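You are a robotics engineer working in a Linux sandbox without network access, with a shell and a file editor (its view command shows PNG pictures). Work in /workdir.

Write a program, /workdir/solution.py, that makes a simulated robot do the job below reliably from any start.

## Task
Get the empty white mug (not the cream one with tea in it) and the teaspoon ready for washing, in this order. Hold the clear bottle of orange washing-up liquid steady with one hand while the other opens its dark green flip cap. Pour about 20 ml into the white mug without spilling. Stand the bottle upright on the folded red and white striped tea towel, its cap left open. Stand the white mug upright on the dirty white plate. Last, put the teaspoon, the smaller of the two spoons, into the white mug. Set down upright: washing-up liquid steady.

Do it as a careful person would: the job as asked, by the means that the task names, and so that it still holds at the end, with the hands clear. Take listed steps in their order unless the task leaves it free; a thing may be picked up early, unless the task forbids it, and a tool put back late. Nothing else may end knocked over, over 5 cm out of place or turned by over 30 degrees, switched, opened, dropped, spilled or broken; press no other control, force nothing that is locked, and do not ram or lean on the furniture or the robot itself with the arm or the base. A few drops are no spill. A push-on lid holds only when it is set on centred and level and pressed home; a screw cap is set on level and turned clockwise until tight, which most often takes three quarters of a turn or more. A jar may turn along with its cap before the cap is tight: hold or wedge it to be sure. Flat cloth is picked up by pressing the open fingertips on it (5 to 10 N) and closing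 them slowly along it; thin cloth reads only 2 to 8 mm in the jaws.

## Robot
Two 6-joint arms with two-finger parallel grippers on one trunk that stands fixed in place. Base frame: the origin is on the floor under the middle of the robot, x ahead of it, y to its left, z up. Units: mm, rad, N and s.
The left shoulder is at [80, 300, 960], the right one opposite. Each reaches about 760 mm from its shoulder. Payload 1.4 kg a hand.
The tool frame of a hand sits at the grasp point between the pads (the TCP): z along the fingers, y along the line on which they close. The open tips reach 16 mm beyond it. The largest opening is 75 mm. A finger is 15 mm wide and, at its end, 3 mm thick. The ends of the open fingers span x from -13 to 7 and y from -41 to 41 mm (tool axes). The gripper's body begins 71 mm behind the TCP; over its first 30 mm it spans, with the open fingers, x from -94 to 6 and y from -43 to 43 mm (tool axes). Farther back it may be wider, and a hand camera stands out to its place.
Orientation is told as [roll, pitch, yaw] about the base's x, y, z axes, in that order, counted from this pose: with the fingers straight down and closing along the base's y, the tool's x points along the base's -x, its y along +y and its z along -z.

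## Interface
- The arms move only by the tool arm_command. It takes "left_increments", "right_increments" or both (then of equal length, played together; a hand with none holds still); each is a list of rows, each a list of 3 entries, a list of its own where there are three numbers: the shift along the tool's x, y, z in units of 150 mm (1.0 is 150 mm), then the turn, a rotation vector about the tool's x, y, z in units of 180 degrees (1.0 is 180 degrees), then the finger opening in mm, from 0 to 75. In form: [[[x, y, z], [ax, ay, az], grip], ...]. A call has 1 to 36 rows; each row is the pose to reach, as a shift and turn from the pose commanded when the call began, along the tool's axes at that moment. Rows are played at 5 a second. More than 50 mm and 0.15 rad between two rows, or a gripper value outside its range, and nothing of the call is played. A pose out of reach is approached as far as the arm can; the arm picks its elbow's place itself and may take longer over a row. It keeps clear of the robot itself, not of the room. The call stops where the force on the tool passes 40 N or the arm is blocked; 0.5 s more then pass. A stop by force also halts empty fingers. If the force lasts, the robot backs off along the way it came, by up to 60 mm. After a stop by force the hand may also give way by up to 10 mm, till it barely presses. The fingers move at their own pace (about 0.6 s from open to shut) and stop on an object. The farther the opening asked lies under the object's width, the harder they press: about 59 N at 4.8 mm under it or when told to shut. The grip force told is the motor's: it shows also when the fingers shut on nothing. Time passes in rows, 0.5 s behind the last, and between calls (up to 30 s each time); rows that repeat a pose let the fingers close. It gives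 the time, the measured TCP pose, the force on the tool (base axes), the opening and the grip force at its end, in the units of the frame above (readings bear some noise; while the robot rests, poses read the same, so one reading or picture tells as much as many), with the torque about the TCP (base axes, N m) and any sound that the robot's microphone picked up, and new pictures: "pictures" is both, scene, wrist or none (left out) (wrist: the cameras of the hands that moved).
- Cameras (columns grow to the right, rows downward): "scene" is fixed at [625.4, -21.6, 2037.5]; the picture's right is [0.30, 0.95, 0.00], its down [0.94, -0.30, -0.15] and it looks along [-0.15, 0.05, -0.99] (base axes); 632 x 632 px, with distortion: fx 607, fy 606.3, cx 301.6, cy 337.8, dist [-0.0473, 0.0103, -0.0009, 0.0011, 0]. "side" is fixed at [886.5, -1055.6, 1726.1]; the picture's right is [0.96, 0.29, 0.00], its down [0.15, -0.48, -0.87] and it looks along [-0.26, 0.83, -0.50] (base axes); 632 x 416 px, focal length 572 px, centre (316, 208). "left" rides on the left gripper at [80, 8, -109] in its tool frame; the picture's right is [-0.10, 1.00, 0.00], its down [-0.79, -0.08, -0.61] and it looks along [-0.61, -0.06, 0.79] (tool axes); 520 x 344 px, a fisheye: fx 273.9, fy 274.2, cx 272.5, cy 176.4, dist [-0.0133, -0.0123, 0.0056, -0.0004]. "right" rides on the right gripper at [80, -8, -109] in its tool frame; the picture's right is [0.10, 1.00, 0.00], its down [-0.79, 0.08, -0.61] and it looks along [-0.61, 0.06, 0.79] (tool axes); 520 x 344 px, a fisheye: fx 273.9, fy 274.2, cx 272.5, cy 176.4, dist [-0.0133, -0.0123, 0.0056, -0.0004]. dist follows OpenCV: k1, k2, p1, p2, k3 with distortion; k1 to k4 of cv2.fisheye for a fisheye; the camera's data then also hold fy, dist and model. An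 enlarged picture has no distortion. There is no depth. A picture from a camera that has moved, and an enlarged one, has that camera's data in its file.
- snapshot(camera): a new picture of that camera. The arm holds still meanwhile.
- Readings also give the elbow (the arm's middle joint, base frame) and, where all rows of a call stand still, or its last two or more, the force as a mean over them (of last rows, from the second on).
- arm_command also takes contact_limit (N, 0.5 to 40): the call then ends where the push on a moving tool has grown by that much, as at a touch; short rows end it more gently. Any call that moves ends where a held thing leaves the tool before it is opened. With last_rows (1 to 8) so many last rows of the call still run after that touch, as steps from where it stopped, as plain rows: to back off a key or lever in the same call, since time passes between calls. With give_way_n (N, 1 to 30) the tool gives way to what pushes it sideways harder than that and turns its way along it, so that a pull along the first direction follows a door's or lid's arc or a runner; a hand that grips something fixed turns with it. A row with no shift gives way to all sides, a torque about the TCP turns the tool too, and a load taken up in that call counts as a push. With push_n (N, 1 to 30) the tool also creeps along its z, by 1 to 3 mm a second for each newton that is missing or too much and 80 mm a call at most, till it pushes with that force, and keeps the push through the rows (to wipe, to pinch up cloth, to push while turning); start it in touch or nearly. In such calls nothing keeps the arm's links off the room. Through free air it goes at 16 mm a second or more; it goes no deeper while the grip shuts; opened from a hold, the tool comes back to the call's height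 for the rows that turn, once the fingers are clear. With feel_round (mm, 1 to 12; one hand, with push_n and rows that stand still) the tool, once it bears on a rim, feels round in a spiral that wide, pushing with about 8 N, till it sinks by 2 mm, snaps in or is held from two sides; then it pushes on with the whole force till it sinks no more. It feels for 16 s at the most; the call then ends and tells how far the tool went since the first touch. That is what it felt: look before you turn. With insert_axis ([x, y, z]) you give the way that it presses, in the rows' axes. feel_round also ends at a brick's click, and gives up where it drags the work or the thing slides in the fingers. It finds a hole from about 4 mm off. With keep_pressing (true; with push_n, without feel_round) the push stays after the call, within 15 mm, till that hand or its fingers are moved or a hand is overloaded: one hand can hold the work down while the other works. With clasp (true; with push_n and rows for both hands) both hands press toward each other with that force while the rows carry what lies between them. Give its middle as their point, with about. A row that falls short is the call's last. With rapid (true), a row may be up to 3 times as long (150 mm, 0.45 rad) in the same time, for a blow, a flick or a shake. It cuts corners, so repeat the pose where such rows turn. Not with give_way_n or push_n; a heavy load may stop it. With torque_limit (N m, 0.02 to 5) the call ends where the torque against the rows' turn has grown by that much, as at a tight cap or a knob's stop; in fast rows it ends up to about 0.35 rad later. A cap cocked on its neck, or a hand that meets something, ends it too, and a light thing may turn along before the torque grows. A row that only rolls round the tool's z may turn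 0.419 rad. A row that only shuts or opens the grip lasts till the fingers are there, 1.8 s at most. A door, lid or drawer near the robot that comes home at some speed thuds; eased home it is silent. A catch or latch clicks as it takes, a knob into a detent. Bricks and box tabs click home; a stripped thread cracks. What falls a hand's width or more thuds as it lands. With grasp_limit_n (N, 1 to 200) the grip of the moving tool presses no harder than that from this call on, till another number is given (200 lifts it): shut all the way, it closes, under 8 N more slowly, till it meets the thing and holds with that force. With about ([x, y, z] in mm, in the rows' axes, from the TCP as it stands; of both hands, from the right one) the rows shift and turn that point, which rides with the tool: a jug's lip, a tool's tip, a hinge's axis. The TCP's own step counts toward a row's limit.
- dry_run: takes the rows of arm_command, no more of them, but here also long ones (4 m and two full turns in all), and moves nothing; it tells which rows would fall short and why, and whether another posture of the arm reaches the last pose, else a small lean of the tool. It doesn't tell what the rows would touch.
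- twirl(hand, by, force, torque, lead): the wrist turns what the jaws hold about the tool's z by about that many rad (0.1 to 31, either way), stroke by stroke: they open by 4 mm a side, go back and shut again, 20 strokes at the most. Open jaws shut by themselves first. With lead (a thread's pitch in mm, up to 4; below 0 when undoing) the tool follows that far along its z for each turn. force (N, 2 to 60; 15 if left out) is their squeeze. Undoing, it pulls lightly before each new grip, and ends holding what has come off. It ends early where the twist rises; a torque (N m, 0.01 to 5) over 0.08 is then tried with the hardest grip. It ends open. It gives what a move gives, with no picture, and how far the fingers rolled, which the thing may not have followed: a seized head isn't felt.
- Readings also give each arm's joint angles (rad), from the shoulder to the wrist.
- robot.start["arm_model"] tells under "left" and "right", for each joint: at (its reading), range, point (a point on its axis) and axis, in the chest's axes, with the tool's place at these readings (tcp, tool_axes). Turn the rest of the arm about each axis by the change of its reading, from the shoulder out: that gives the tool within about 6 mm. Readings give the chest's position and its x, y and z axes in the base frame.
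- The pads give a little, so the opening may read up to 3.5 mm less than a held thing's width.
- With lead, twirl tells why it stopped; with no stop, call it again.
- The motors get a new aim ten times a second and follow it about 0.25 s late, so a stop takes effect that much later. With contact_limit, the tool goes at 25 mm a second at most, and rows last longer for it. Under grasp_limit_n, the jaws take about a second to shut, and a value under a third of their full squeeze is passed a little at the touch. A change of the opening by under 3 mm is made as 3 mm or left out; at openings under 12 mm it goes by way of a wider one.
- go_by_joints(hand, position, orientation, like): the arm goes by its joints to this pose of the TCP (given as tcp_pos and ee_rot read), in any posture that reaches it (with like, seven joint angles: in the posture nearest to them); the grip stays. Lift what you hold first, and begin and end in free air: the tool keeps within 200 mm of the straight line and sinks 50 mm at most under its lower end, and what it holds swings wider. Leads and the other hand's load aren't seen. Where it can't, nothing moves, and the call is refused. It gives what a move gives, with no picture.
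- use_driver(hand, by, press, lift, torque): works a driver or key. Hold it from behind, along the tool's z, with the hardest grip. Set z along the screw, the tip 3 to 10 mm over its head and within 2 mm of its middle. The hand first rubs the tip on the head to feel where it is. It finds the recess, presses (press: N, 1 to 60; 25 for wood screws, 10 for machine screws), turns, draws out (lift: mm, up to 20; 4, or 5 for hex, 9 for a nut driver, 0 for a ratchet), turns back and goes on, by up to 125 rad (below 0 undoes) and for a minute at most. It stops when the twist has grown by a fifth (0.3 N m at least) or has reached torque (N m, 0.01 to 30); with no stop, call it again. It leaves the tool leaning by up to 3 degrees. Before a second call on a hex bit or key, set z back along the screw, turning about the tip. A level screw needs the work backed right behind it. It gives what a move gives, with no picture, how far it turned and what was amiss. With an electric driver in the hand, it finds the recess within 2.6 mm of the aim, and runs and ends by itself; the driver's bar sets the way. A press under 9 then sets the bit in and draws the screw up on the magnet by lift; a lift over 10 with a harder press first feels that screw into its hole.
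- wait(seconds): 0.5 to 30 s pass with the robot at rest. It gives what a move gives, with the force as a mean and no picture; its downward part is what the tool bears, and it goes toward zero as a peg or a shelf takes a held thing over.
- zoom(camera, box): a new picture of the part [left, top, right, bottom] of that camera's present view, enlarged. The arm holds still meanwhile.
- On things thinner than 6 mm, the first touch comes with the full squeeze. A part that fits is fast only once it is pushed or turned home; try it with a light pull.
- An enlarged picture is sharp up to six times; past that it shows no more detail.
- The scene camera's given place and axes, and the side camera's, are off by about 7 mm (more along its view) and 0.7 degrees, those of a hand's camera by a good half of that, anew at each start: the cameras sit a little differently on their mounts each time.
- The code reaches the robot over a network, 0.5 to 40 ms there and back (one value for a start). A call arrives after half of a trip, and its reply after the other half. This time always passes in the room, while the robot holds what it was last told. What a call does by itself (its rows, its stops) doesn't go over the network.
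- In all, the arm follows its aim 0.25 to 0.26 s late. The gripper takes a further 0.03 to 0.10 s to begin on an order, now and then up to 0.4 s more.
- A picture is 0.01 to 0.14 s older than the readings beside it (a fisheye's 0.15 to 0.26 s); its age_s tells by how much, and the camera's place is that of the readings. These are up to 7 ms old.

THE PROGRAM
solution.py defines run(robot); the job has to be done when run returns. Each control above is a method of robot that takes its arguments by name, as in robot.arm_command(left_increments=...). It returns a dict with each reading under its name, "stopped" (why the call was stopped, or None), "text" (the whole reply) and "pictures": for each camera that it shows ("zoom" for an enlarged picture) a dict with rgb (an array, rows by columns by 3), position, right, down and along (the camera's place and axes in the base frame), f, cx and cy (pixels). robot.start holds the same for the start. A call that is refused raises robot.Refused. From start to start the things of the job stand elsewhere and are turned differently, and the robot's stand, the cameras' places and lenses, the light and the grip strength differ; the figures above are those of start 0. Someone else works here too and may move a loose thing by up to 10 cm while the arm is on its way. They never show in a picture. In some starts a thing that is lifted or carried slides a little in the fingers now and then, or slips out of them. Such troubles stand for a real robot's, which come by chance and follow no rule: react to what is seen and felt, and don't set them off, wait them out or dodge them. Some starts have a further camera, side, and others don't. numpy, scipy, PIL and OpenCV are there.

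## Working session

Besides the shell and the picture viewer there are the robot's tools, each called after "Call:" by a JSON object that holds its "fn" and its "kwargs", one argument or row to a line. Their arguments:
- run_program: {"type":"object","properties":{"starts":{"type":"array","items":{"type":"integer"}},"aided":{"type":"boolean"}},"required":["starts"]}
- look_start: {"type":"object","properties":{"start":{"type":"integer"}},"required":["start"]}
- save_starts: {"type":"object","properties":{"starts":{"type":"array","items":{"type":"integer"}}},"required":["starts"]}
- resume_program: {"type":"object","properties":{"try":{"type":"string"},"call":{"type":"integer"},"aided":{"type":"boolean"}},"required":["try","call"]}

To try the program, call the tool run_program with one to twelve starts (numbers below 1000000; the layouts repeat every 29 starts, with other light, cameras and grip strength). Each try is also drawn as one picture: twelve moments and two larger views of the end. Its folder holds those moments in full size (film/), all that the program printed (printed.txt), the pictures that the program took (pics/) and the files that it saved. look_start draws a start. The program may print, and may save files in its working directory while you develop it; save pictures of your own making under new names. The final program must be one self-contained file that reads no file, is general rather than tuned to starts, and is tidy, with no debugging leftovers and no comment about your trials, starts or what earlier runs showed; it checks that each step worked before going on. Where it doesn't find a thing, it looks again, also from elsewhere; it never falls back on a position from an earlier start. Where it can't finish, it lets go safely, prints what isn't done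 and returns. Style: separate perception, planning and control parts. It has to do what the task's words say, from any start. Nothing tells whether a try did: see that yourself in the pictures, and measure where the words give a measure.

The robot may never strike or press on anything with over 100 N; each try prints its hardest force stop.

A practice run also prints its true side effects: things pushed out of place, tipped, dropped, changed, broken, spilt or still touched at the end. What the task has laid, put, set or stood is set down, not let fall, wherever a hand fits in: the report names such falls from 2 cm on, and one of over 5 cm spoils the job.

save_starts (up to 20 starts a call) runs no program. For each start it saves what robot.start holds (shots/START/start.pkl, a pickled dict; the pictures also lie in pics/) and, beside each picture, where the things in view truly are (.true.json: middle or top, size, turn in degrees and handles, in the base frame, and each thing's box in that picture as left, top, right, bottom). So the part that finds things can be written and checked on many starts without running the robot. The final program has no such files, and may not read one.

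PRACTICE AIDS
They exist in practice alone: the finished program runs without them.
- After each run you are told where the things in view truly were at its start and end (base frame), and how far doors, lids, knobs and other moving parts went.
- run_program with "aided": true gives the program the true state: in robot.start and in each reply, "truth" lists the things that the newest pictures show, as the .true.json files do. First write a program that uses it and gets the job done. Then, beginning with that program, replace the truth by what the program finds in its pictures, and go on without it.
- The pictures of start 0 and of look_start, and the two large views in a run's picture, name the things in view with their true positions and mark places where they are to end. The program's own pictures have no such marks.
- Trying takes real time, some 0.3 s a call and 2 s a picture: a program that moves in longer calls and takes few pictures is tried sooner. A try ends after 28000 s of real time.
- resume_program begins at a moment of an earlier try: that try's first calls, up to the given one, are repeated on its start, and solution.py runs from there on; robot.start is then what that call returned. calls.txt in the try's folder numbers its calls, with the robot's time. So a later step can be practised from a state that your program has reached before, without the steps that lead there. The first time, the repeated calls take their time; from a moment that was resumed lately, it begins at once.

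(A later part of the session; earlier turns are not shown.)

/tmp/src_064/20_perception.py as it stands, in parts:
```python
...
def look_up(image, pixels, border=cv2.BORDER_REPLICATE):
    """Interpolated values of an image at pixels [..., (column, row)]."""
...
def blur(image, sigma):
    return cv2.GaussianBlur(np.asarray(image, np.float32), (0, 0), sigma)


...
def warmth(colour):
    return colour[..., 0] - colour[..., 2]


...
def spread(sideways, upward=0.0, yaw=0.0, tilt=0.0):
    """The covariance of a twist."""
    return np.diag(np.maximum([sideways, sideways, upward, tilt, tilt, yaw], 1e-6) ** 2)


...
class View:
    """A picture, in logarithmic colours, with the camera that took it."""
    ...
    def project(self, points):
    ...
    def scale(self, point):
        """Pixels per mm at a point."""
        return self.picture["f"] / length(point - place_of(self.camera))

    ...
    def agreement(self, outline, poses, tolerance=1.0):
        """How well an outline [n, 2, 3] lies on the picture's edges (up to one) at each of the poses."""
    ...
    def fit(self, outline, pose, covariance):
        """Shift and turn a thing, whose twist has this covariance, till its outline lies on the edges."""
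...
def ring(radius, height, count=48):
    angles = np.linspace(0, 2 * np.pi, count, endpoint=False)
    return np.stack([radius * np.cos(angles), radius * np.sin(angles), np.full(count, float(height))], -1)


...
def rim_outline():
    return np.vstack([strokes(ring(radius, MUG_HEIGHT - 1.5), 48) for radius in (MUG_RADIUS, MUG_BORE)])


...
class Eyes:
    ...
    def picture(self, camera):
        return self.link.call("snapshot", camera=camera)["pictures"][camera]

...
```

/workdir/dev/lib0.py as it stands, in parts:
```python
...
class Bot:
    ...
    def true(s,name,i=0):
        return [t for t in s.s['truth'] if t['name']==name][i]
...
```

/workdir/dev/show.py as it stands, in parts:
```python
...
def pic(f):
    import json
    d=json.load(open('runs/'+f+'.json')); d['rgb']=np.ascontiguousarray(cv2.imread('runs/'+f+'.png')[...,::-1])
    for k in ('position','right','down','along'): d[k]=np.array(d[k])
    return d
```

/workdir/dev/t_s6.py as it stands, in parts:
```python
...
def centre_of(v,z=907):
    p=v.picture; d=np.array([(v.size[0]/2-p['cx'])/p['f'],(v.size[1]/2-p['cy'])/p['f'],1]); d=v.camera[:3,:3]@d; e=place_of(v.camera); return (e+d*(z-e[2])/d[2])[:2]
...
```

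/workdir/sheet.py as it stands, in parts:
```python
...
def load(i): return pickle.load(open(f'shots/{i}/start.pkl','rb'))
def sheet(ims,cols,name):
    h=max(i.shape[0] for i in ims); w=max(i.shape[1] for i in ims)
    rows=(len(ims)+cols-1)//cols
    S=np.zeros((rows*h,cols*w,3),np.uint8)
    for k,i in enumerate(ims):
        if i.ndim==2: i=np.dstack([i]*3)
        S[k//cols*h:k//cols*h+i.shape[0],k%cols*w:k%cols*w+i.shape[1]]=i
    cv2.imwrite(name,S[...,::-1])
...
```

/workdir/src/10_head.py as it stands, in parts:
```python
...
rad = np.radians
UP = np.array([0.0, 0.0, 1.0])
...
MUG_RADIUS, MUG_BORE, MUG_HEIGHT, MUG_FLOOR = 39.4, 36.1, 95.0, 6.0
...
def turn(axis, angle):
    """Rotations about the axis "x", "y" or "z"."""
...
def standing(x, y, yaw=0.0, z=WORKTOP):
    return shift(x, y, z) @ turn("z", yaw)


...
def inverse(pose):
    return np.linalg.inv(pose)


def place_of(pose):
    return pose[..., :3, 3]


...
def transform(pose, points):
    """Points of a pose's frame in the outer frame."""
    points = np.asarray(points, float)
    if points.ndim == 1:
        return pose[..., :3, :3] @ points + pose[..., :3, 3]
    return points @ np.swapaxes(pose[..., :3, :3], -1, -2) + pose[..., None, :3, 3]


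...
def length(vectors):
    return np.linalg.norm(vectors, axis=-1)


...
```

Call:
{"fn": "run_program", "kwargs": {
  "starts": [29,33,34,68,69,70,71,74,78,79,81,142]
}}

```text
start 29: the program ran to its end; ended at 358 s after 271 calls; force stops 0; side effects: none; picture: runs/064_start29/film.png
truly, at the start (base frame, mm): washing-up liquid bottle middle [597.0, 171.0, 1007.0], turned -101.0 degrees; flip lid middle [596.0, 171.0, 1118.0], turned to -0.0 degrees (shut 0.0, open 150.0); mug middle [479.0, 218.0, 947.0], turned 23.0 degrees; folded tea towel middle [761.0, 1.0, 908.0], turned 43.0 degrees; side plate middle [517.0, -78.0, 910.0], turned 10.0 degrees; teaspoon middle [453.0, -276.0, 907.0], turned -167.0 degrees; cutlery drawer middle [609.0, 150.0, 754.0], slid to 0.0 (shut 0.0, open 400.0); tumbler middle [600.0, -570.0, 946.0], turned -90.0 degrees; food cupboard door middle [424.0, -351.0, 503.0], turned to 0.0 degrees (shut 0.0, open 100.0); utensil drawer middle [608.0, 150.0, 600.0], slid to 0.0 (shut 0.0, open 400.0); mug middle [740.0, -370.0, 947.0], turned -125.0 degrees
truly, at the end (base frame, mm): washing-up liquid bottle middle [741.0, 1.0, 1023.0], turned -154.0 degrees; flip lid middle [753.0, -23.0, 1136.0], turned to 143.6 degrees (shut 0.0, open 150.0); mug middle [528.0, -73.0, 954.0], turned 17.0 degrees; folded tea towel middle [763.0, 2.0, 908.0], turned 43.0 degrees; side plate middle [517.0, -78.0, 910.0], turned 10.0 degrees; teaspoon middle [532.0, -80.0, 976.0], turned 178.0 degrees
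truly, parts that move: flip lid turns from 0 (shut) to 150 (open) degrees: -0 at the start, -0 to 143.6 on the way, 143.6 at the end; cutlery drawer slides from 0 (shut) to 400 (open) mm: 0 at the start, 0 to 0 on the way, 0 at the end; food cupboard door turns from 0 (shut) to 100 (open) degrees: 0 at the start, 0 to 0 on the way, 0 at the end; utensil drawer slides from 0 (shut) to 400 (open) mm: 0 at the start, 0 to 0 on the way, 0 at the end; kettle lid turns from 0 (shut) to 82 (open) degrees: -0 at the start, -0 to -0 on the way, -0 at the end; kettle switch turns from 0 (shut) to 14 (open) degrees: 0 at the start, 0 to 0 on the way, 0 at the end
Looking again, as the bottle has slipped.

start 33: the program ran to its end; ended at 314 s after 226 calls; force stops 0; side effects: none; picture: runs/064_start33/film.png
truly, at the start (base frame, mm): washing-up liquid bottle middle [531.0, 158.0, 1007.0], turned 2.0 degrees; flip lid middle [531.0, 157.0, 1118.0], turned to -0.0 degrees (shut 0.0, open 150.0); mug middle [545.0, 373.0, 947.0], turned -22.0 degrees; folded tea towel middle [763.0, 23.0, 908.0], turned 99.0 degrees; side plate middle [497.0, -109.0, 910.0], turned 167.0 degrees; teaspoon middle [476.0, -344.0, 907.0], turned 144.0 degrees; cutlery drawer middle [609.0, 150.0, 754.0], slid to 0.0 (shut 0.0, open 400.0); food cupboard door middle [424.0, -351.0, 503.0], turned to 0.0 degrees (shut 0.0, open 100.0); tumbler middle [600.0, -570.0, 946.0], turned -90.0 degrees; utensil drawer middle [608.0, 150.0, 600.0], slid to 0.0 (shut 0.0, open 400.0); mug middle [740.0, -370.0, 947.0], turned -125.0 degrees
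truly, at the end (base frame, mm): washing-up liquid bottle middle [755.0, 28.0, 1023.0], turned 151.0 degrees; flip lid middle [741.0, 3.0, 1135.0], turned to 150.0 degrees (shut 0.0, open 150.0); mug middle [510.0, -116.0, 954.0], turned -22.0 degrees; folded tea towel middle [766.0, 21.0, 908.0], turned 99.0 degrees; side plate middle [497.0, -109.0, 910.0], turned 167.0 degrees; teaspoon middle [517.0, -110.0, 978.0], turned -168.0 degrees
truly, parts that move: flip lid turns from 0 (shut) to 150 (open) degrees: -0 at the start, -0 to 150 on the way, 150 at the end; cutlery drawer slides from 0 (shut) to 400 (open) mm: 0 at the start, 0 to 0 on the way, 0 at the end; food cupboard door turns from 0 (shut) to 100 (open) degrees: 0 at the start, 0 to 0 on the way, 0 at the end; utensil drawer slides from 0 (shut) to 400 (open) mm: 0 at the start, 0 to 0 on the way, 0 at the end; kettle lid turns from 0 (shut) to 82 (open) degrees: -0 at the start, -0 to -0 on the way, -0 at the end; kettle switch turns from 0 (shut) to 14 (open) degrees: 0 at the start, 0 to 0 on the way, 0 at the end

start 34: the program ran to its end; ended at 307 s after 218 calls; force stops 0; side effects: none; picture: runs/064_start34/film.png
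truly, at the start (base frame, mm): washing-up liquid bottle middle [555.0, 126.0, 1007.0], turned 39.0 degrees; flip lid middle [556.0, 125.0, 1118.0], turned to -0.0 degrees (shut 0.0, open 150.0); mug middle [548.0, 338.0, 947.0], turned 152.0 degrees; folded tea towel middle [738.0, 23.0, 908.0], turned 120.0 degrees; side plate middle [485.0, -186.0, 910.0], turned 89.0 degrees; teaspoon middle [564.0, -403.0, 907.0], turned 14.0 degrees; cutlery drawer middle [609.0, 150.0, 754.0], slid to 0.0 (shut 0.0, open 400.0); food cupboard door middle [424.0, -351.0, 503.0], turned to 0.0 degrees (shut 0.0, open 100.0); tumbler middle [600.0, -570.0, 946.0], turned -90.0 degrees; utensil drawer middle [608.0, 150.0, 600.0], slid to 0.0 (shut 0.0, open 400.0)
truly, at the end (base frame, mm): washing-up liquid bottle middle [743.0, 25.0, 1023.0], turned 156.0 degrees; flip lid middle [732.0, 0.0, 1135.0], turned to 149.8 degrees (shut 0.0, open 150.0); mug middle [462.0, -166.0, 954.0], turned 149.0 degrees; folded tea towel middle [741.0, 22.0, 908.0], turned 121.0 degrees; side plate middle [485.0, -186.0, 910.0], turned 89.0 degrees; teaspoon middle [474.0, -197.0, 978.0], turned 76.0 degrees
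truly, parts that move: flip lid turns from 0 (shut) to 150 (open) degrees: -0 at the start, -0 to 149.8 on the way, 149.8 at the end; cutlery drawer slides from 0 (shut) to 400 (open) mm: 0 at the start, 0 to 0 on the way, 0 at the end; food cupboard door turns from 0 (shut) to 100 (open) degrees: 0 at the start, 0 to 0 on the way, 0 at the end; utensil drawer slides from 0 (shut) to 400 (open) mm: 0 at the start, 0 to 0 on the way, 0 at the end; kettle lid turns from 0 (shut) to 82 (open) degrees: -0 at the start, -0 to -0 on the way, -0 at the end; kettle switch turns from 0 (shut) to 14 (open) degrees: 0 at the start, 0 to 0 on the way, 0 at the end

start 68: the program ran to its end; ended at 317 s after 237 calls; force stops 0; side effects: none; picture: runs/064_start68/film.png
truly, at the start (base frame, mm): washing-up liquid bottle middle [471.0, 130.0, 1007.0], turned -16.0 degrees; flip lid middle [471.0, 129.0, 1118.0], turned to -0.0 degrees (shut 0.0, open 150.0); mug middle [444.0, 273.0, 947.0], turned -169.0 degrees; folded tea towel middle [748.0, 14.0, 908.0], turned 171.0 degrees; side plate middle [491.0, -114.0, 910.0], turned -68.0 degrees; teaspoon middle [509.0, -305.0, 907.0], turned 161.0 degrees; food cupboard door middle [424.0, -351.0, 503.0], turned to 0.0 degrees (shut 0.0, open 100.0); cutlery drawer middle [609.0, 150.0, 754.0], slid to 0.0 (shut 0.0, open 400.0); tumbler middle [600.0, -570.0, 946.0], turned -90.0 degrees; mug middle [740.0, -370.0, 947.0], turned -125.0 degrees
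truly, at the end (base frame, mm): washing-up liquid bottle middle [734.0, 5.0, 1023.0], turned 25.0 degrees; flip lid middle [723.0, 30.0, 1136.0], turned to 143.6 degrees (shut 0.0, open 150.0); mug middle [465.0, -109.0, 954.0], turned -171.0 degrees; folded tea towel middle [750.0, 15.0, 908.0], turned 171.0 degrees; side plate middle [491.0, -114.0, 910.0], turned -68.0 degrees; teaspoon middle [497.0, -109.0, 974.0], turned -158.0 degrees
truly, parts that move: flip lid turns from 0 (shut) to 150 (open) degrees: -0 at the start, -0 to 143.6 on the way, 143.6 at the end; food cupboard door turns from 0 (shut) to 100 (open) degrees: 0 at the start, 0 to 0 on the way, 0 at the end; cutlery drawer slides from 0 (shut) to 400 (open) mm: 0 at the start, 0 to 0 on the way, 0 at the end; utensil drawer slides from 0 (shut) to 400 (open) mm: 0 at the start, 0 to 0 on the way, 0 at the end; kettle switch turns from 0 (shut) to 14 (open) degrees: 0 at the start, 0 to 0 on the way, 0 at the end; kettle lid turns from 0 (shut) to 82 (open) degrees: -0 at the start, -0 to -0 on the way, -0 at the end

start 69: the program ran to its end; ended at 541 s after 382 calls; force stops 0; side effects: none; picture: runs/064_start69/film.png
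truly, at the start (base frame, mm): washing-up liquid bottle middle [483.0, 64.0, 1007.0], turned 35.0 degrees; flip lid middle [484.0, 63.0, 1118.0], turned to -0.0 degrees (shut 0.0, open 150.0); mug middle [545.0, 234.0, 947.0], turned 25.0 degrees; folded tea towel middle [770.0, -30.0, 908.0], turned -90.0 degrees; side plate middle [580.0, -170.0, 910.0], turned -90.0 degrees; teaspoon middle [637.0, -349.0, 907.0], turned -158.0 degrees; food cupboard door middle [474.0, -401.0, 503.0], turned to 0.0 degrees (shut 0.0, open 100.0); tumbler middle [650.0, -620.0, 946.0], turned -90.0 degrees; mug middle [790.0, -420.0, 947.0], turned -125.0 degrees; cutlery drawer middle [659.0, 100.0, 754.0], slid to 0.0 (shut 0.0, open 400.0); mug middle [830.0, -260.0, 947.0], turned -70.0 degrees
truly, at the end (base frame, mm): washing-up liquid bottle middle [751.0, -38.0, 1023.0], turned 24.0 degrees; flip lid middle [741.0, -14.0, 1139.0], turned to 131.3 degrees (shut 0.0, open 150.0); mug middle [592.0, -163.0, 954.0], turned 29.0 degrees; folded tea towel middle [771.0, -30.0, 908.0], turned -90.0 degrees; side plate middle [580.0, -170.0, 910.0], turned -90.0 degrees; teaspoon middle [587.0, -159.0, 974.0], turned -117.0 degrees
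truly, parts that move: flip lid turns from 0 (shut) to 150 (open) degrees: -0 at the start, -0 to 131.3 on the way, 131.3 at the end; food cupboard door turns from 0 (shut) to 100 (open) degrees: 0 at the start, 0 to 0 on the way, 0 at the end; cutlery drawer slides from 0 (shut) to 400 (open) mm: 0 at the start, 0 to 0 on the way, 0 at the end; kettle lid turns from 0 (shut) to 82 (open) degrees: -0 at the start, -0 to -0 on the way, -0 at the end; kettle switch turns from 0 (shut) to 14 (open) degrees: 0 at the start, 0 to 0 on the way, 0 at the end; utensil drawer slides from 0 (shut) to 400 (open) mm: 0 at the start, 0 to 0 on the way, 0 at the end
Looking again, as the spoon has slipped.
Looking again, as the right hand cannot reach along its way.
Looking again, as the spoon has slipped.
Looking again, as the right hand does not see the spoon where it was.

start 70: the program ran to its end; ended at 411 s after 314 calls; force stops 0; side effects: none; picture: runs/064_start70/film.png
truly, at the start (base frame, mm): washing-up liquid bottle middle [494.0, 99.0, 1007.0], turned 15.0 degrees; flip lid middle [494.0, 98.0, 1118.0], turned to -0.0 degrees (shut 0.0, open 150.0); mug middle [622.0, 328.0, 947.0], turned -149.0 degrees; folded tea towel middle [770.0, -30.0, 908.0], turned -90.0 degrees; side plate middle [580.0, -170.0, 910.0], turned -90.0 degrees; teaspoon middle [618.0, -335.0, 907.0], turned 165.0 degrees; cutlery drawer middle [659.0, 100.0, 754.0], slid to 0.0 (shut 0.0, open 400.0); food cupboard door middle [474.0, -401.0, 503.0], turned to 0.0 degrees (shut 0.0, open 100.0); tumbler middle [650.0, -620.0, 946.0], turned -90.0 degrees; mug middle [790.0, -420.0, 947.0], turned -125.0 degrees; mug middle [830.0, -260.0, 947.0], turned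 -70.0 degrees; utensil drawer middle [658.0, 100.0, 600.0], slid to 0.0 (shut 0.0, open 400.0); spoon middle [805.0, 285.0, 909.0], turned -16.0 degrees
truly, at the end (base frame, mm): washing-up liquid bottle middle [757.0, -33.0, 1023.0], turned 21.0 degrees; flip lid middle [747.0, -6.0, 1135.0], turned to 149.4 degrees (shut 0.0, open 150.0); mug middle [572.0, -193.0, 954.0], turned -109.0 degrees; folded tea towel middle [772.0, -29.0, 908.0], turned -90.0 degrees; side plate middle [580.0, -170.0, 910.0], turned -90.0 degrees; teaspoon middle [589.0, -163.0, 975.0], turned -138.0 degrees
truly, parts that move: flip lid turns from 0 (shut) to 150 (open) degrees: -0 at the start, -0 to 149.4 on the way, 149.4 at the end; cutlery drawer slides from 0 (shut) to 400 (open) mm: 0 at the start, 0 to 0 on the way, 0 at the end; food cupboard door turns from 0 (shut) to 100 (open) degrees: 0 at the start, 0 to 0 on the way, 0 at the end; utensil drawer slides from 0 (shut) to 400 (open) mm: 0 at the start, 0 to 0 on the way, 0 at the end; kettle lid turns from 0 (shut) to 82 (open) degrees: -0 at the start, -0 to -0 on the way, -0 at the end; kettle switch turns from 0 (shut) to 14 (open) degrees: 0 at the start, 0 to 0 on the way, 0 at the end

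start 71: the program ran to its end; ended at 390 s after 289 calls; force stops 0; side effects: none; picture: runs/064_start71/film.png
truly, at the start (base frame, mm): washing-up liquid bottle middle [472.0, 160.0, 1007.0], turned 71.0 degrees; flip lid middle [473.0, 160.0, 1118.0], turned to -0.0 degrees (shut 0.0, open 150.0); mug middle [577.0, 282.0, 947.0], turned -168.0 degrees; folded tea towel middle [745.0, 8.0, 908.0], turned 165.0 degrees; side plate middle [530.0, -120.0, 910.0], turned -90.0 degrees; teaspoon middle [533.0, -391.0, 907.0], turned 87.0 degrees; cutlery drawer middle [609.0, 150.0, 754.0], slid to 0.0 (shut 0.0, open 400.0); food cupboard door middle [424.0, -351.0, 503.0], turned to 0.0 degrees (shut 0.0, open 100.0); tumbler middle [600.0, -570.0, 946.0], turned -90.0 degrees; utensil drawer middle [608.0, 150.0, 600.0], slid to 0.0 (shut 0.0, open 400.0)
truly, at the end (base frame, mm): washing-up liquid bottle middle [733.0, 3.0, 1023.0], turned -14.0 degrees; flip lid middle [739.0, 30.0, 1135.0], turned to 150.0 degrees (shut 0.0, open 150.0); mug middle [508.0, -113.0, 954.0], turned -169.0 degrees; folded tea towel middle [746.0, 8.0, 908.0], turned 165.0 degrees; side plate middle [530.0, -120.0, 910.0], turned -90.0 degrees; teaspoon middle [511.0, -104.0, 972.0], turned -1.0 degrees
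truly, parts that move: flip lid turns from 0 (shut) to 150 (open) degrees: -0 at the start, -0 to 150 on the way, 150 at the end; cutlery drawer slides from 0 (shut) to 400 (open) mm: 0 at the start, 0 to 0 on the way, 0 at the end; food cupboard door turns from 0 (shut) to 100 (open) degrees: 0 at the start, 0 to 0 on the way, 0 at the end; utensil drawer slides from 0 (shut) to 400 (open) mm: 0 at the start, 0 to 0 on the way, 0 at the end; kettle lid turns from 0 (shut) to 82 (open) degrees: -0 at the start, -0 to -0 on the way, -0 at the end; kettle switch turns from 0 (shut) to 14 (open) degrees: 0 at the start, 0 to 0 on the way, 0 at the end

start 74: the program ran to its end; ended at 570 s after 408 calls; force stops 0; side effects: none; picture: runs/064_start74/film.png
truly, at the start (base frame, mm): washing-up liquid bottle middle [453.0, 53.0, 1007.0], turned -107.0 degrees; flip lid middle [452.0, 53.0, 1118.0], turned to -0.0 degrees (shut 0.0, open 150.0); mug middle [495.0, 346.0, 947.0], turned 25.0 degrees; folded tea towel middle [753.0, -2.0, 908.0], turned -33.0 degrees; side plate middle [530.0, -120.0, 910.0], turned -90.0 degrees; teaspoon middle [598.0, -341.0, 907.0], turned 68.0 degrees; cutlery drawer middle [609.0, 150.0, 754.0], slid to 0.0 (shut 0.0, open 400.0); food cupboard door middle [424.0, -351.0, 503.0], turned to 0.0 degrees (shut 0.0, open 100.0); tumbler middle [600.0, -570.0, 946.0], turned -90.0 degrees; utensil drawer middle [608.0, 150.0, 600.0], slid to 0.0 (shut 0.0, open 400.0); mug middle [740.0, -370.0, 947.0], turned -125.0 degrees
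truly, at the end (base frame, mm): washing-up liquid bottle middle [739.0, -5.0, 1023.0], turned -152.0 degrees; flip lid middle [752.0, -30.0, 1135.0], turned to 150.0 degrees (shut 0.0, open 150.0); mug middle [546.0, -120.0, 954.0], turned -34.0 degrees; folded tea towel middle [754.0, -2.0, 908.0], turned -33.0 degrees; side plate middle [530.0, -120.0, 910.0], turned -90.0 degrees; teaspoon middle [540.0, -108.0, 971.0], turned -163.0 degrees
truly, parts that move: flip lid turns from 0 (shut) to 150 (open) degrees: -0 at the start, -0 to 150 on the way, 150 at the end; cutlery drawer slides from 0 (shut) to 400 (open) mm: 0 at the start, 0 to 0 on the way, 0 at the end; food cupboard door turns from 0 (shut) to 100 (open) degrees: 0 at the start, 0 to 0 on the way, 0 at the end; utensil drawer slides from 0 (shut) to 400 (open) mm: 0 at the start, 0 to 0 on the way, 0 at the end; kettle lid turns from 0 (shut) to 82 (open) degrees: -0 at the start, -0 to -0 on the way, -0 at the end; kettle switch turns from 0 (shut) to 14 (open) degrees: 0 at the start, 0 to 0 on the way, 0 at the end
Looking again, as the right hand cannot reach along its way.
Looking again, as the lid is not to be seen.
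Looking again, as the spoon has slipped.

start 78: the program ran to its end; ended at 244 s after 188 calls; force stops 0; side effects: none; picture: runs/064_start78/film.png
truly, at the start (base frame, mm): washing-up liquid bottle middle [509.0, 217.0, 1007.0], turned 164.0 degrees; flip lid middle [509.0, 218.0, 1118.0], turned to -0.0 degrees (shut 0.0, open 150.0); mug middle [482.0, 412.0, 947.0], turned 120.0 degrees; folded tea towel middle [771.0, 70.0, 908.0], turned -3.0 degrees; side plate middle [480.0, -70.0, 910.0], turned -90.0 degrees; teaspoon middle [512.0, -228.0, 907.0], turned 10.0 degrees; cutlery drawer middle [559.0, 200.0, 754.0], slid to 0.0 (shut 0.0, open 400.0); tumbler middle [550.0, -520.0, 946.0], turned -90.0 degrees; food cupboard door middle [374.0, -301.0, 503.0], turned to 0.0 degrees (shut 0.0, open 100.0); utensil drawer middle [558.0, 200.0, 600.0], slid to 0.0 (shut 0.0, open 400.0); mug middle [690.0, -320.0, 947.0], turned -125.0 degrees; spoon middle [705.0, 385.0, 909.0], turned -16.0 degrees; mug middle [730.0, -160.0, 947.0], turned -70.0 degrees
truly, at the end (base frame, mm): washing-up liquid bottle middle [767.0, 73.0, 1023.0], turned 159.0 degrees; flip lid middle [757.0, 47.0, 1137.0], turned to 143.0 degrees (shut 0.0, open 150.0); mug middle [467.0, -54.0, 954.0], turned 123.0 degrees; folded tea towel middle [772.0, 70.0, 908.0], turned -3.0 degrees; side plate middle [480.0, -70.0, 910.0], turned -90.0 degrees; teaspoon middle [459.0, -55.0, 979.0], turned -22.0 degrees; tumbler middle [550.0, -520.0, 946.0], turned -90.0 degrees; mug middle [690.0, -320.0, 947.0], turned -125.0 degrees
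truly, parts that move: flip lid turns from 0 (shut) to 150 (open) degrees: -0 at the start, -0 to 143 on the way, 143 at the end; cutlery drawer slides from 0 (shut) to 400 (open) mm: 0 at the start, 0 to 0 on the way, 0 at the end; food cupboard door turns from 0 (shut) to 100 (open) degrees: 0 at the start, 0 to 0 on the way, 0 at the end; utensil drawer slides from 0 (shut) to 400 (open) mm: 0 at the start, 0 to 0 on the way, 0 at the end; kettle lid turns from 0 (shut) to 82 (open) degrees: -0 at the start, -0 to -0 on the way, -0 at the end; kettle switch turns from 0 (shut) to 14 (open) degrees: 0 at the start, 0 to 0 on the way, 0 at the end

start 79: the program ran to its end; ended at 410 s after 299 calls; force stops 0; side effects: none; picture: runs/064_start79/film.png
truly, at the start (base frame, mm): washing-up liquid bottle middle [519.0, 217.0, 1007.0], turned 103.0 degrees; flip lid middle [520.0, 217.0, 1118.0], turned to -0.0 degrees (shut 0.0, open 150.0); mug middle [579.0, 368.0, 947.0], turned 73.0 degrees; folded tea towel middle [787.0, 75.0, 908.0], turned 90.0 degrees; side plate middle [601.0, -149.0, 910.0], turned 94.0 degrees; teaspoon middle [588.0, -361.0, 907.0], turned -115.0 degrees; cutlery drawer middle [659.0, 200.0, 754.0], slid to 0.0 (shut 0.0, open 400.0); tumbler middle [650.0, -520.0, 946.0], turned -90.0 degrees; food cupboard door middle [474.0, -301.0, 503.0], turned to 0.0 degrees (shut 0.0, open 100.0); utensil drawer middle [658.0, 200.0, 600.0], slid to 0.0 (shut 0.0, open 400.0); mug middle [790.0, -320.0, 947.0], turned -125.0 degrees; spoon middle [805.0, 385.0, 909.0], turned -16.0 degrees
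truly, at the end (base frame, mm): washing-up liquid bottle middle [772.0, 81.0, 1023.0], turned 159.0 degrees; flip lid middle [762.0, 55.0, 1136.0], turned to 146.6 degrees (shut 0.0, open 150.0); mug middle [612.0, -129.0, 954.0], turned 60.0 degrees; folded tea towel middle [790.0, 74.0, 908.0], turned 90.0 degrees; side plate middle [601.0, -149.0, 910.0], turned 94.0 degrees; teaspoon middle [625.0, -148.0, 978.0], turned 179.0 degrees
truly, parts that move: flip lid turns from 0 (shut) to 150 (open) degrees: -0 at the start, -0 to 146.6 on the way, 146.6 at the end; cutlery drawer slides from 0 (shut) to 400 (open) mm: 0 at the start, 0 to 0 on the way, 0 at the end; food cupboard door turns from 0 (shut) to 100 (open) degrees: 0 at the start, 0 to 0 on the way, 0 at the end; utensil drawer slides from 0 (shut) to 400 (open) mm: 0 at the start, 0 to 0 on the way, 0 at the end; kettle switch turns from 0 (shut) to 14 (open) degrees: 0 at the start, 0 to 0 on the way, 0 at the end; kettle lid turns from 0 (shut) to 82 (open) degrees: -0 at the start, -0 to -0 on the way, -0 at the end

start 81: the program ran to its end; ended at 465 s after 344 calls; force stops 0; side effects: none; picture: runs/064_start81/film.png
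truly, at the start (base frame, mm): washing-up liquid bottle middle [588.0, 99.0, 1007.0], turned -61.0 degrees; flip lid middle [587.0, 98.0, 1118.0], turned to -0.0 degrees (shut 0.0, open 150.0); mug middle [554.0, 238.0, 947.0], turned 169.0 degrees; folded tea towel middle [770.0, 2.0, 908.0], turned -27.0 degrees; side plate middle [487.0, -171.0, 910.0], turned -90.0 degrees; teaspoon middle [496.0, -377.0, 907.0], turned 89.0 degrees; cutlery drawer middle [609.0, 150.0, 754.0], slid to 0.0 (shut 0.0, open 400.0); tumbler middle [600.0, -570.0, 946.0], turned -90.0 degrees; food cupboard door middle [424.0, -351.0, 503.0], turned to 0.0 degrees (shut 0.0, open 100.0); utensil drawer middle [608.0, 150.0, 600.0], slid to 0.0 (shut 0.0, open 400.0); mug middle [740.0, -370.0, 947.0], turned -125.0 degrees
truly, at the end (base frame, mm): washing-up liquid bottle middle [749.0, -11.0, 1023.0], turned -158.0 degrees; flip lid middle [759.0, -37.0, 1135.0], turned to 149.0 degrees (shut 0.0, open 150.0); mug middle [465.0, -164.0, 954.0], turned 173.0 degrees; folded tea towel middle [771.0, 3.0, 908.0], turned -27.0 degrees; side plate middle [487.0, -171.0, 910.0], turned -90.0 degrees; teaspoon middle [510.0, -169.0, 980.0], turned -178.0 degrees
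truly, parts that move: flip lid turns from 0 (shut) to 150 (open) degrees: -0 at the start, -0 to 149 on the way, 149 at the end; cutlery drawer slides from 0 (shut) to 400 (open) mm: 0 at the start, 0 to 0 on the way, 0 at the end; food cupboard door turns from 0 (shut) to 100 (open) degrees: 0 at the start, 0 to 0 on the way, 0 at the end; utensil drawer slides from 0 (shut) to 400 (open) mm: 0 at the start, 0 to 0 on the way, 0 at the end; kettle switch turns from 0 (shut) to 14 (open) degrees: 0 at the start, 0 to 0 on the way, 0 at the end; kettle lid turns from 0 (shut) to 82 (open) degrees: -0 at the start, -0 to -0 on the way, -0 at the end
Looking again, as the bottle has slipped.
Looking again, as the spoon has slipped.
Looking again, as the spoon has slipped.

start 142: the program ran to its end; ended at 326 s after 252 calls; force stops 0; side effects: none; picture: runs/064_start142/film.png
truly, at the start (base frame, mm): washing-up liquid bottle middle [536.0, 84.0, 1007.0], turned 113.0 degrees; flip lid middle [537.0, 84.0, 1118.0], turned to -0.0 degrees (shut 0.0, open 150.0); mug middle [408.0, 258.0, 947.0], turned -147.0 degrees; folded tea towel middle [697.0, -6.0, 908.0], turned 158.0 degrees; side plate middle [448.0, -124.0, 910.0], turned -68.0 degrees; teaspoon middle [497.0, -314.0, 907.0], turned 150.0 degrees; cutlery drawer middle [559.0, 150.0, 754.0], slid to 0.0 (shut 0.0, open 400.0); tumbler middle [550.0, -570.0, 946.0], turned -90.0 degrees; food cupboard door middle [374.0, -351.0, 503.0], turned to 0.0 degrees (shut 0.0, open 100.0); mug middle [690.0, -370.0, 947.0], turned -125.0 degrees; mug middle [730.0, -210.0, 947.0], turned -70.0 degrees; spoon middle [705.0, 335.0, 909.0], turned -16.0 degrees; utensil drawer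 middle [558.0, 150.0, 600.0], slid to 0.0 (shut 0.0, open 400.0)
truly, at the end (base frame, mm): washing-up liquid bottle middle [691.0, -8.0, 1023.0], turned -124.0 degrees; flip lid middle [715.0, -23.0, 1135.0], turned to 150.0 degrees (shut 0.0, open 150.0); mug middle [431.0, -127.0, 954.0], turned -140.0 degrees; folded tea towel middle [699.0, -5.0, 908.0], turned 158.0 degrees; side plate middle [448.0, -124.0, 910.0], turned -68.0 degrees; teaspoon middle [458.0, -117.0, 973.0], turned 179.0 degrees
truly, parts that move: flip lid turns from 0 (shut) to 150 (open) degrees: -0 at the start, -0 to 150 on the way, 150 at the end; cutlery drawer slides from 0 (shut) to 400 (open) mm: 0 at the start, 0 to 0 on the way, 0 at the end; food cupboard door turns from 0 (shut) to 100 (open) degrees: 0 at the start, 0 to 0 on the way, 0 at the end; utensil drawer slides from 0 (shut) to 400 (open) mm: 0 at the start, 0 to 0 on the way, 0 at the end; kettle lid turns from 0 (shut) to 82 (open) degrees: -0 at the start, -0 to -0 on the way, -0 at the end; kettle switch turns from 0 (shut) to 14 (open) degrees: 0 at the start, 0 to 0 on the way, 0 at the end
Looking again, as the mug has slipped.
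```

```bash
cd /workdir; export PYTHONPATH=$PYTHONPATH:.:dev; grep -l "ml" dev/*.py; sed -n 1,40p dev/t_liq.py; echo ----; cat dev/t_pud.py | head -30; for s in 69 74 81; do echo == $s; grep -n -i "stop\|left the" runs/064_start$s/calls.txt | head; done; sed -n 200,215p runs/064_start69/calls.txt
```

```text
exec(open('dev/show.py').read().split("if __name__")[0]); exec(open('dev/show.py').read().split("'view/a.png')")[1])
import json
last={}; ims=[]
for f in sorted(glob.glob('runs/0[23]*/pics/*_zoom.json')):
    d=json.load(open(f))
    if d['position'][2]<1800: continue
    k=f[5:-5]; p=pic(k); v=View(p)
    ray=p['along']+p['right']*(316-p['cx'])/p['f']+p['down']*(316-p['cy'])/p['f']; g=p['position']+ray*(WORKTOP+70-p['position'][2])/ray[2]
    G=standing(*g[:2])
    if v.agreement(rim_outline(),G,8.)<.05: continue
    s=v.fit(rim_outline(),G,spread(5))
    if s.score<.6: continue
    fl=mug_floor(v,s.pose); rim=transform(s.pose, ring(MUG_RADIUS - 1.6, MUG_HEIGHT)); v.colour=blur(v.colour,2)
    t=np.percentile(warmth(v.colours(fl)),[50,80,95])-np.median(warmth(v.colours(rim)))
    run=k.split('/')[0].split('_')[1]; key=(run,round(t[0]*8),round(t[2]*8))
    if key in last: continue
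    last[key]=1; ims.append((t[2],lab(cv2.resize(p['rgb'][100:-100,100:-100],(200,200)),'%d %d %d'%tuple(100*t)),k))
ims.sort(key=lambda e:e[0]); sheet([i[1] for i in ims],8,'view/a.png'); print(len(ims))
----
exec(open('dev/show.py').read().split("if __name__")[0]); exec(open('dev/show.py').read().split("'view/a.png')")[1])
np.set_printoptions(precision=1,suppress=True,linewidth=200)
v=View(pic('056_start106/pics/369_scene'))
y=v.colours(grid_points(0)); t=(y[...,1]-y[...,2]); m=(t>.3)&(np.hypot(GRID[...,0]-520,GRID[...,1]-420)<120)
print('puddle',GRID[m].mean(0),GRID[m].min(0),GRID[m].max(0))
for n in ('169','258','268','289','333','334'):
    z=View(pic('056_start106/pics/%s_zoom'%n)); s=z.fit(rim_outline(),standing(515,405),spread(8)); print(n,place_of(s.pose),s.score)
print(place_of(v.camera))
== 69
== 74
== 81
200 266.7 s wait
201 266.7 s snapshot
202 269.6 s arm_command
203 270.8 s arm_command
204 273.5 s arm_command
205 275.1 s arm_command
206 275.8 s arm_command
207 276.6 s arm_command
208 277.3 s arm_command
209 278.7 s arm_command
210 279.8 s arm_command
211 282.1 s arm_command
212 283.8 s arm_command
213 288.9 s arm_command
214 289.6 s go_by_joints
215 290.4 s go_by_joints
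```

View /workdir/runs/064_start69/film.png

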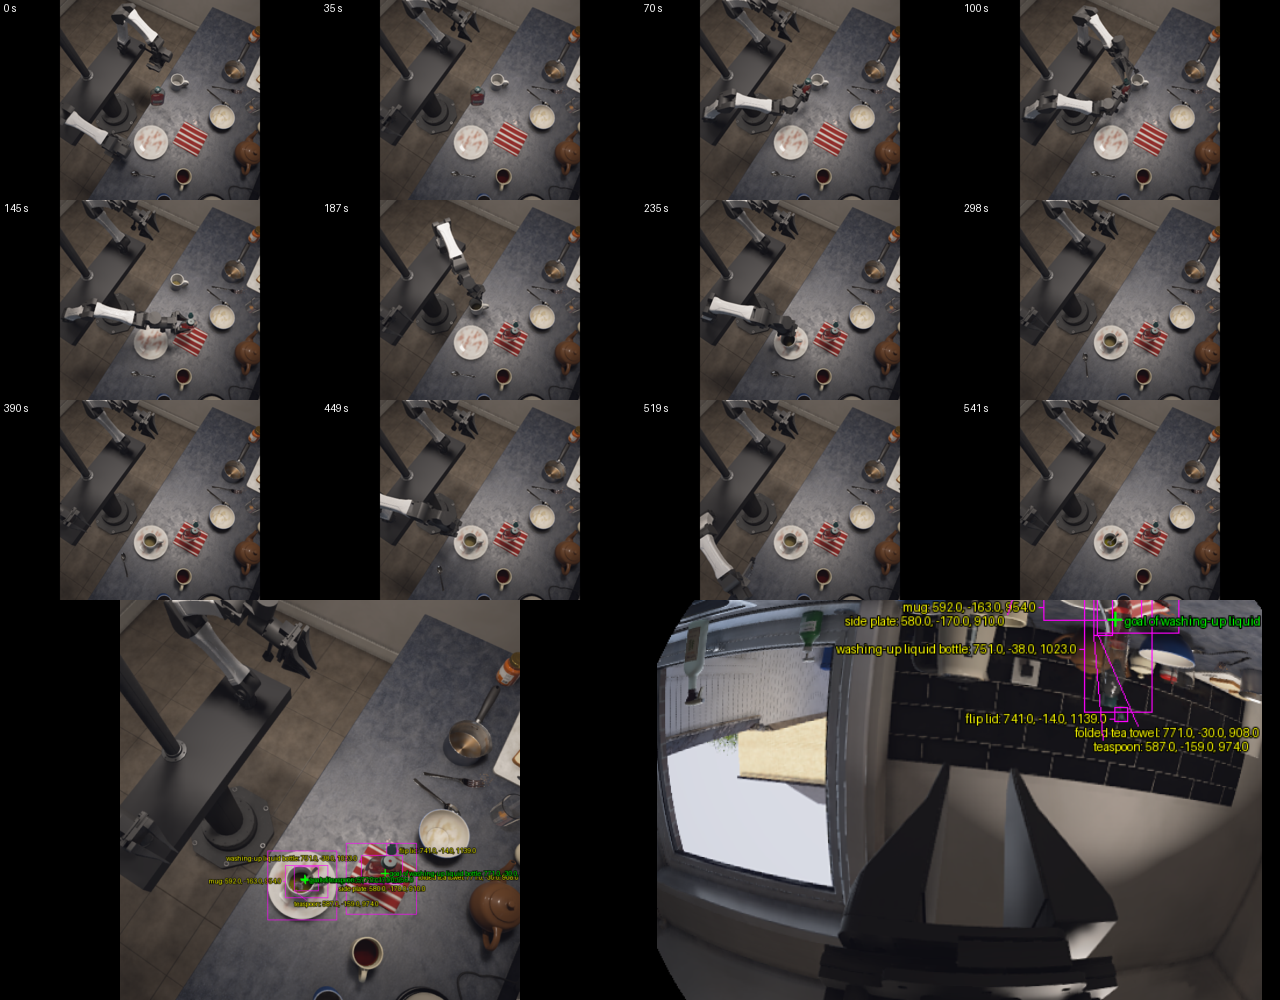

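```bash
cd /workdir; export PYTHONPATH=$PYTHONPATH:.:dev; python3 - <<'E'
import json,glob
f=sorted(glob.glob('shots/*/pics/*scene.true.json'))[0]; d=json.load(open(f))
for t in (d if isinstance(d,list) else d.get('things',d)):
    if 'mug' in str(t) or 'bottle' in str(t): print(t)
E
grep -il "level\|depth\|volume" dev/*.py; grep -h -i " ml" runs/0[1-4]*/printed.txt | head -12; cat dev/peek.py | head -20
```

```text
{'name': 'washing-up liquid bottle', 'centre': [597.0, 171.0, 1007.0], 'size': [82.0, 46.0, 214.0], 'yaw': -101.0, 'tilt': 0, 'foot_top_z': [900.0, 1113.0], 'box': [375, 372, 438, 407]}
{'name': 'mug', 'centre': [479.0, 218.0, 947.0], 'size': [116.0, 78.0, 95.0], 'yaw': 23.0, 'tilt': 0, 'foot_top_z': [900.0, 995.0], 'handles': [[529.0, 239.0, 955.0]], 'box': [373, 288, 428, 347]}
{'name': 'mug', 'centre': [740.0, -370.0, 947.0], 'size': [116.0, 78.0, 95.0], 'yaw': -125.0, 'tilt': 0, 'foot_top_z': [900.0, 995.0], 'handles': [[709.0, -414.0, 955.0]], 'box': [97, 542, 170, 602]}
dev/e7.py
dev/p1.py

def run(robot):
    np.set_printoptions(precision=1,suppress=True,linewidth=200)
    R=dict(robot.start); R.update(robot.wait(seconds=0.5))
    for side in ('left','right'):
        k=Kinematics(side,R['chest position']); q=np.delete(np.array(R[side+'_joint angles']),2); p=k.pose(q)
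        print(side,'q',q.round(4).tolist(),'tcp',place_of(p),'axes',p[:3,:3].T.round(2).tolist(),'gap',R[side+'_opening'],'F',R[side+'_force'])
    for cam in ('scene','side'):
        try: r=robot.snapshot(camera=cam)
        except Exception as e: print(e); continue
        for t in r['truth']:
            if cam=='scene' and t['name'] in ('washing-up liquid bottle','flip lid','mug','teaspoon'): print({k:v for k,v in t.items() if k not in('box',)})
        v=View(r['pictures'][cam]); 
        c=[t['centre'] for t in r['truth'] if t['name']==PEEK]
        if c: robot.zoom(camera=cam,box=v.box(np.array(c[0]),90))
PEEK='teaspoon'
```

```bash
cd /workdir; grep -i -n "level\|depth\|volume" dev/e7.py dev/p1.py | cut -c1-220; sed -n 1,50p dev/p1.py | cut -c1-220; grep -l -i "flow\|weigh" dev/*.py; ls -t /tmp/*.py | head -40 | tr '\n' ' '
```

```text
dev/e7.py:9:    def level():
dev/e7.py:14:    level()
dev/e7.py:21:        rolls([-20,-40,-60,-70]); print(tilt,tr,deg(q7),t0,t1,t2,t3); level(); b.zoom('scene',P+[-70,80,-60],60)
dev/p1.py:11:def level(e):
dev/p1.py:13:    LOG.append(dict(name='level',picture=v.picture,camera=v.camera,pose=b,call=call.n,truth=dict(TRUTH)))
dev/p1.py:15:def cf2(self,*a): level(self); _cf2(self,*a)
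dev/p1.py:19:    _pour(self); level(self.eyes); raise SystemExit

# pour beside the mug so that the report tells the amount
_pouring=pouring
def pouring(spot,tilt):
    return _pouring(spot@shift(0,112,0),tilt)
Eyes.watch_pouring=lambda s,a:None
_beat=Arm.beat
def beat(self,poses):
    t=call.t; a=np.degrees(np.arccos((self.pose@inverse(self.grasp))[2,2])); _beat(self,poses); say('BEAT rows',len(poses),'dt %.2f'%(self.link.readings['t']-t),'tilt before %.1f after %.1f'%(a,np.degrees(np.arccos((self
Arm.beat=beat
def level(e):
    arm=[a for a in e.arms if a.held=='bottle'][0]; e.link.call('wait',seconds=1.5); v=e.hand_view(arm); b=arm.pose@inverse(arm.grasp)
    LOG.append(dict(name='level',picture=v.picture,camera=v.camera,pose=b,call=call.n,truth=dict(TRUTH)))
_cf2=Eyes.confirm
def cf2(self,*a): level(self); _cf2(self,*a)
Eyes.confirm=cf2
_pour=Job.pour
def pour(self):
    _pour(self); level(self.eyes); raise SystemExit
Job.pour=pour
dev/b1.py
dev/b2.py
dev/harness.py
dev/t_plan.py
/tmp/solution_064.py /tmp/e4.py /tmp/e3.py /tmp/e2.py /tmp/e1.py /tmp/v.py /tmp/t.py /tmp/solution_056.py /tmp/solution_051.py /tmp/t212.py /tmp/v1.py /tmp/g.py /tmp/s.py /tmp/f3.py /tmp/f2.py /tmp/f1.py /tmp/d1.py 
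```

```bash
cd /workdir; export PYTHONPATH=$PYTHONPATH:.:dev; cat > dev/t_lv.py <<'E'
# last look into the mug before the spoon, per run
exec(open('dev/t_s6.py').read().split("ims=[]")[0])
import json
ims=[]
for run in sorted(glob.glob('runs/%s_*'%sys.argv[1])):
    run=run[5:]; got=[]
    for f in sorted(glob.glob(f'runs/{run}/pics/*_zoom.json')):
        if json.load(open(f))['position'][2]<1800: continue
        v=View(pic(f[5:-5])); G=standing(*centre_of(v,970))
        if v.agreement(rim_outline(),G,8.)<.04: continue
        got.append((f,v,G))
    good=[]
    for f,v,G in got[-6:]:
        s=v.fit(rim_outline(),G,spread(5,3))
        if s.score>.5: good.append((f,v,s))
    for f,v,s in (good[-4:-3] or good[:1])+good[-1:]:
        u=v.project(transform(s.pose,80*UP)); h=int(62*v.scale(place_of(s.pose))); M=np.array([[125/h,0,125-125/h*u[0]],[0,125/h,125-125/h*u[1]]])
        ims.append(lab(cv2.warpAffine(v.picture['rgb'],M,(250,250),flags=cv2.INTER_AREA),run[9:]+' '+f[-13:-10]))
sheet(ims,6,'view/a.png')
E
python3 dev/t_lv.py 064
```

```text
(no output)
```

View /workdir/view/a.png

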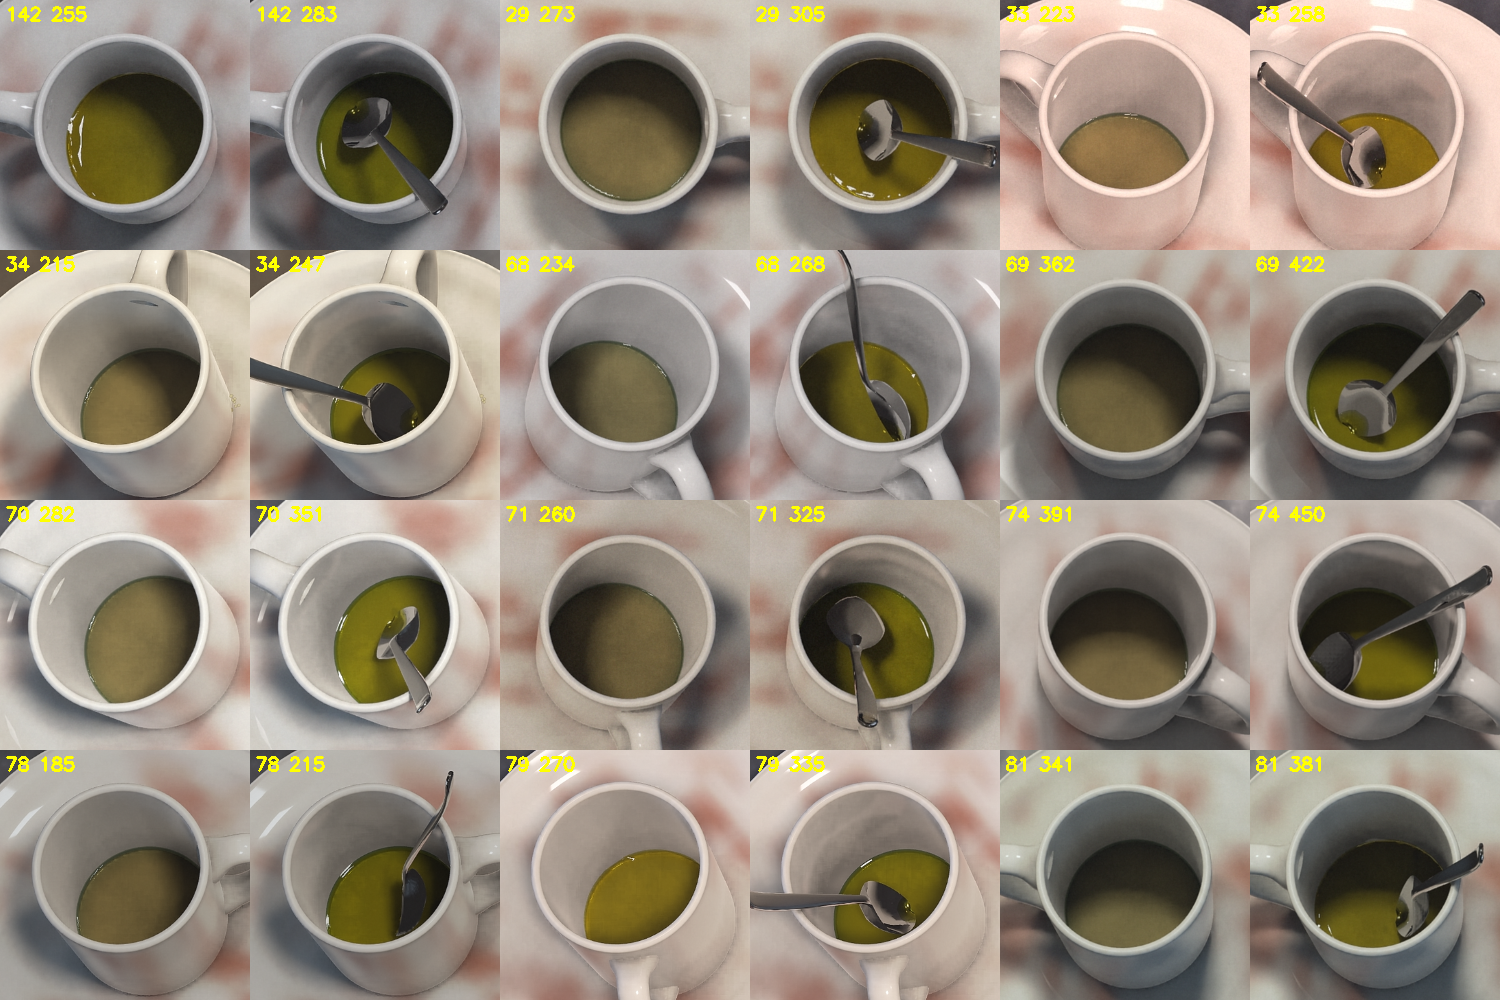

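```bash
cd /workdir; export PYTHONPATH=$PYTHONPATH:.:dev; cat > dev/t_ml.py <<'E'
exec(open('dev/t_s6.py').read().split("ims=[]")[0])
import json
ims=[]
def level(v,mug):
    eye=transform(inverse(mug),place_of(v.camera)); a=np.arctan2(-eye[1],-eye[0])
    arc=transform(turn('z',a-rad(35)),ring(MUG_BORE,0,144)[:29]); hs=np.arange(-8,30,.1)
    col=np.array([look_up(blur(v.colour,.7),v.project(transform(mug,arc+h*UP))).mean(0) for h in hs])
    return hs,col,np.degrees(np.arctan2(length(eye[:2]),eye[2]))
for run in sorted(glob.glob('runs/%s_*'%sys.argv[1])):
    run=run[5:]; got=[]; first=None
    for f in sorted(glob.glob(f'runs/{run}/pics/*_zoom.json')):
        if json.load(open(f))['position'][2]<1800: continue
        v=View(pic(f[5:-5])); G=standing(*centre_of(v,970))
        if v.agreement(rim_outline(),G,8.)<.04 or (first is not None and length(place_of(G)-first)>8): continue
        s=v.fit(rim_outline(),G,spread(5))
        if s.score>.55:
            got.append((v,s.pose)); first=place_of(s.pose) if first is None else first
    (h,c0,ang),(_,c1,_)=level(*got[0]),level(*got[-1])
    d0=abs(np.gradient(blur(c0.mean(-1)[:,None],3)[:,0])); w=blur(warmth(c1)[:,None]+0*c1[:,:1],3)[:,0]; b=blur(c1[:,2:3],3)[:,0]
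    h0=h[np.argmax(c0.mean(-1)-blur(c0.mean(-1)[:,None],25)[:,0])]; h1=h[np.argmax(np.gradient(b))]
    print(run,'view %.0f deg'%ang,'floor %.1f surface %.1f -> %.0f ml'%(h0,h1,(h1-h0)*np.pi*MUG_BORE**2/1000))
    strip=np.concatenate([np.repeat(np.exp(c)[None]-12,40,0) for c in (c0,c1)],0); strip=np.uint8((strip/strip.max()*255).clip(0,255))
    for hh,r in ((h0,slice(0,8)),(h1,slice(72,80))): strip[r,int((hh+8)*10)]=(255,0,0)
    ims.append(lab(strip,run[9:]))
sheet(ims,3,'view/a.png')
E
python3 dev/t_ml.py 064
```

```text
064_start142 view 21 deg floor -2.0 surface 5.0 -> 29 ml
064_start29 view 17 deg floor -8.0 surface 5.4 -> 55 ml
064_start33 view 5 deg floor 29.9 surface -7.3 -> -152 ml
064_start34 view 24 deg floor 1.8 surface 7.5 -> 23 ml
064_start68 view 13 deg floor -3.2 surface 5.0 -> 34 ml
064_start69 view 25 deg floor -1.3 surface 5.7 -> 29 ml
064_start70 view 13 deg floor -8.0 surface 2.1 -> 41 ml
064_start71 view 19 deg floor -4.5 surface 1.7 -> 25 ml
064_start74 view 31 deg floor 0.1 surface 7.7 -> 31 ml
064_start78 view 13 deg floor -8.0 surface 2.5 -> 43 ml
064_start79 view 7 deg floor -8.0 surface 7.6 -> 64 ml
064_start81 view 29 deg floor 1.2 surface 8.0 -> 28 ml
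```

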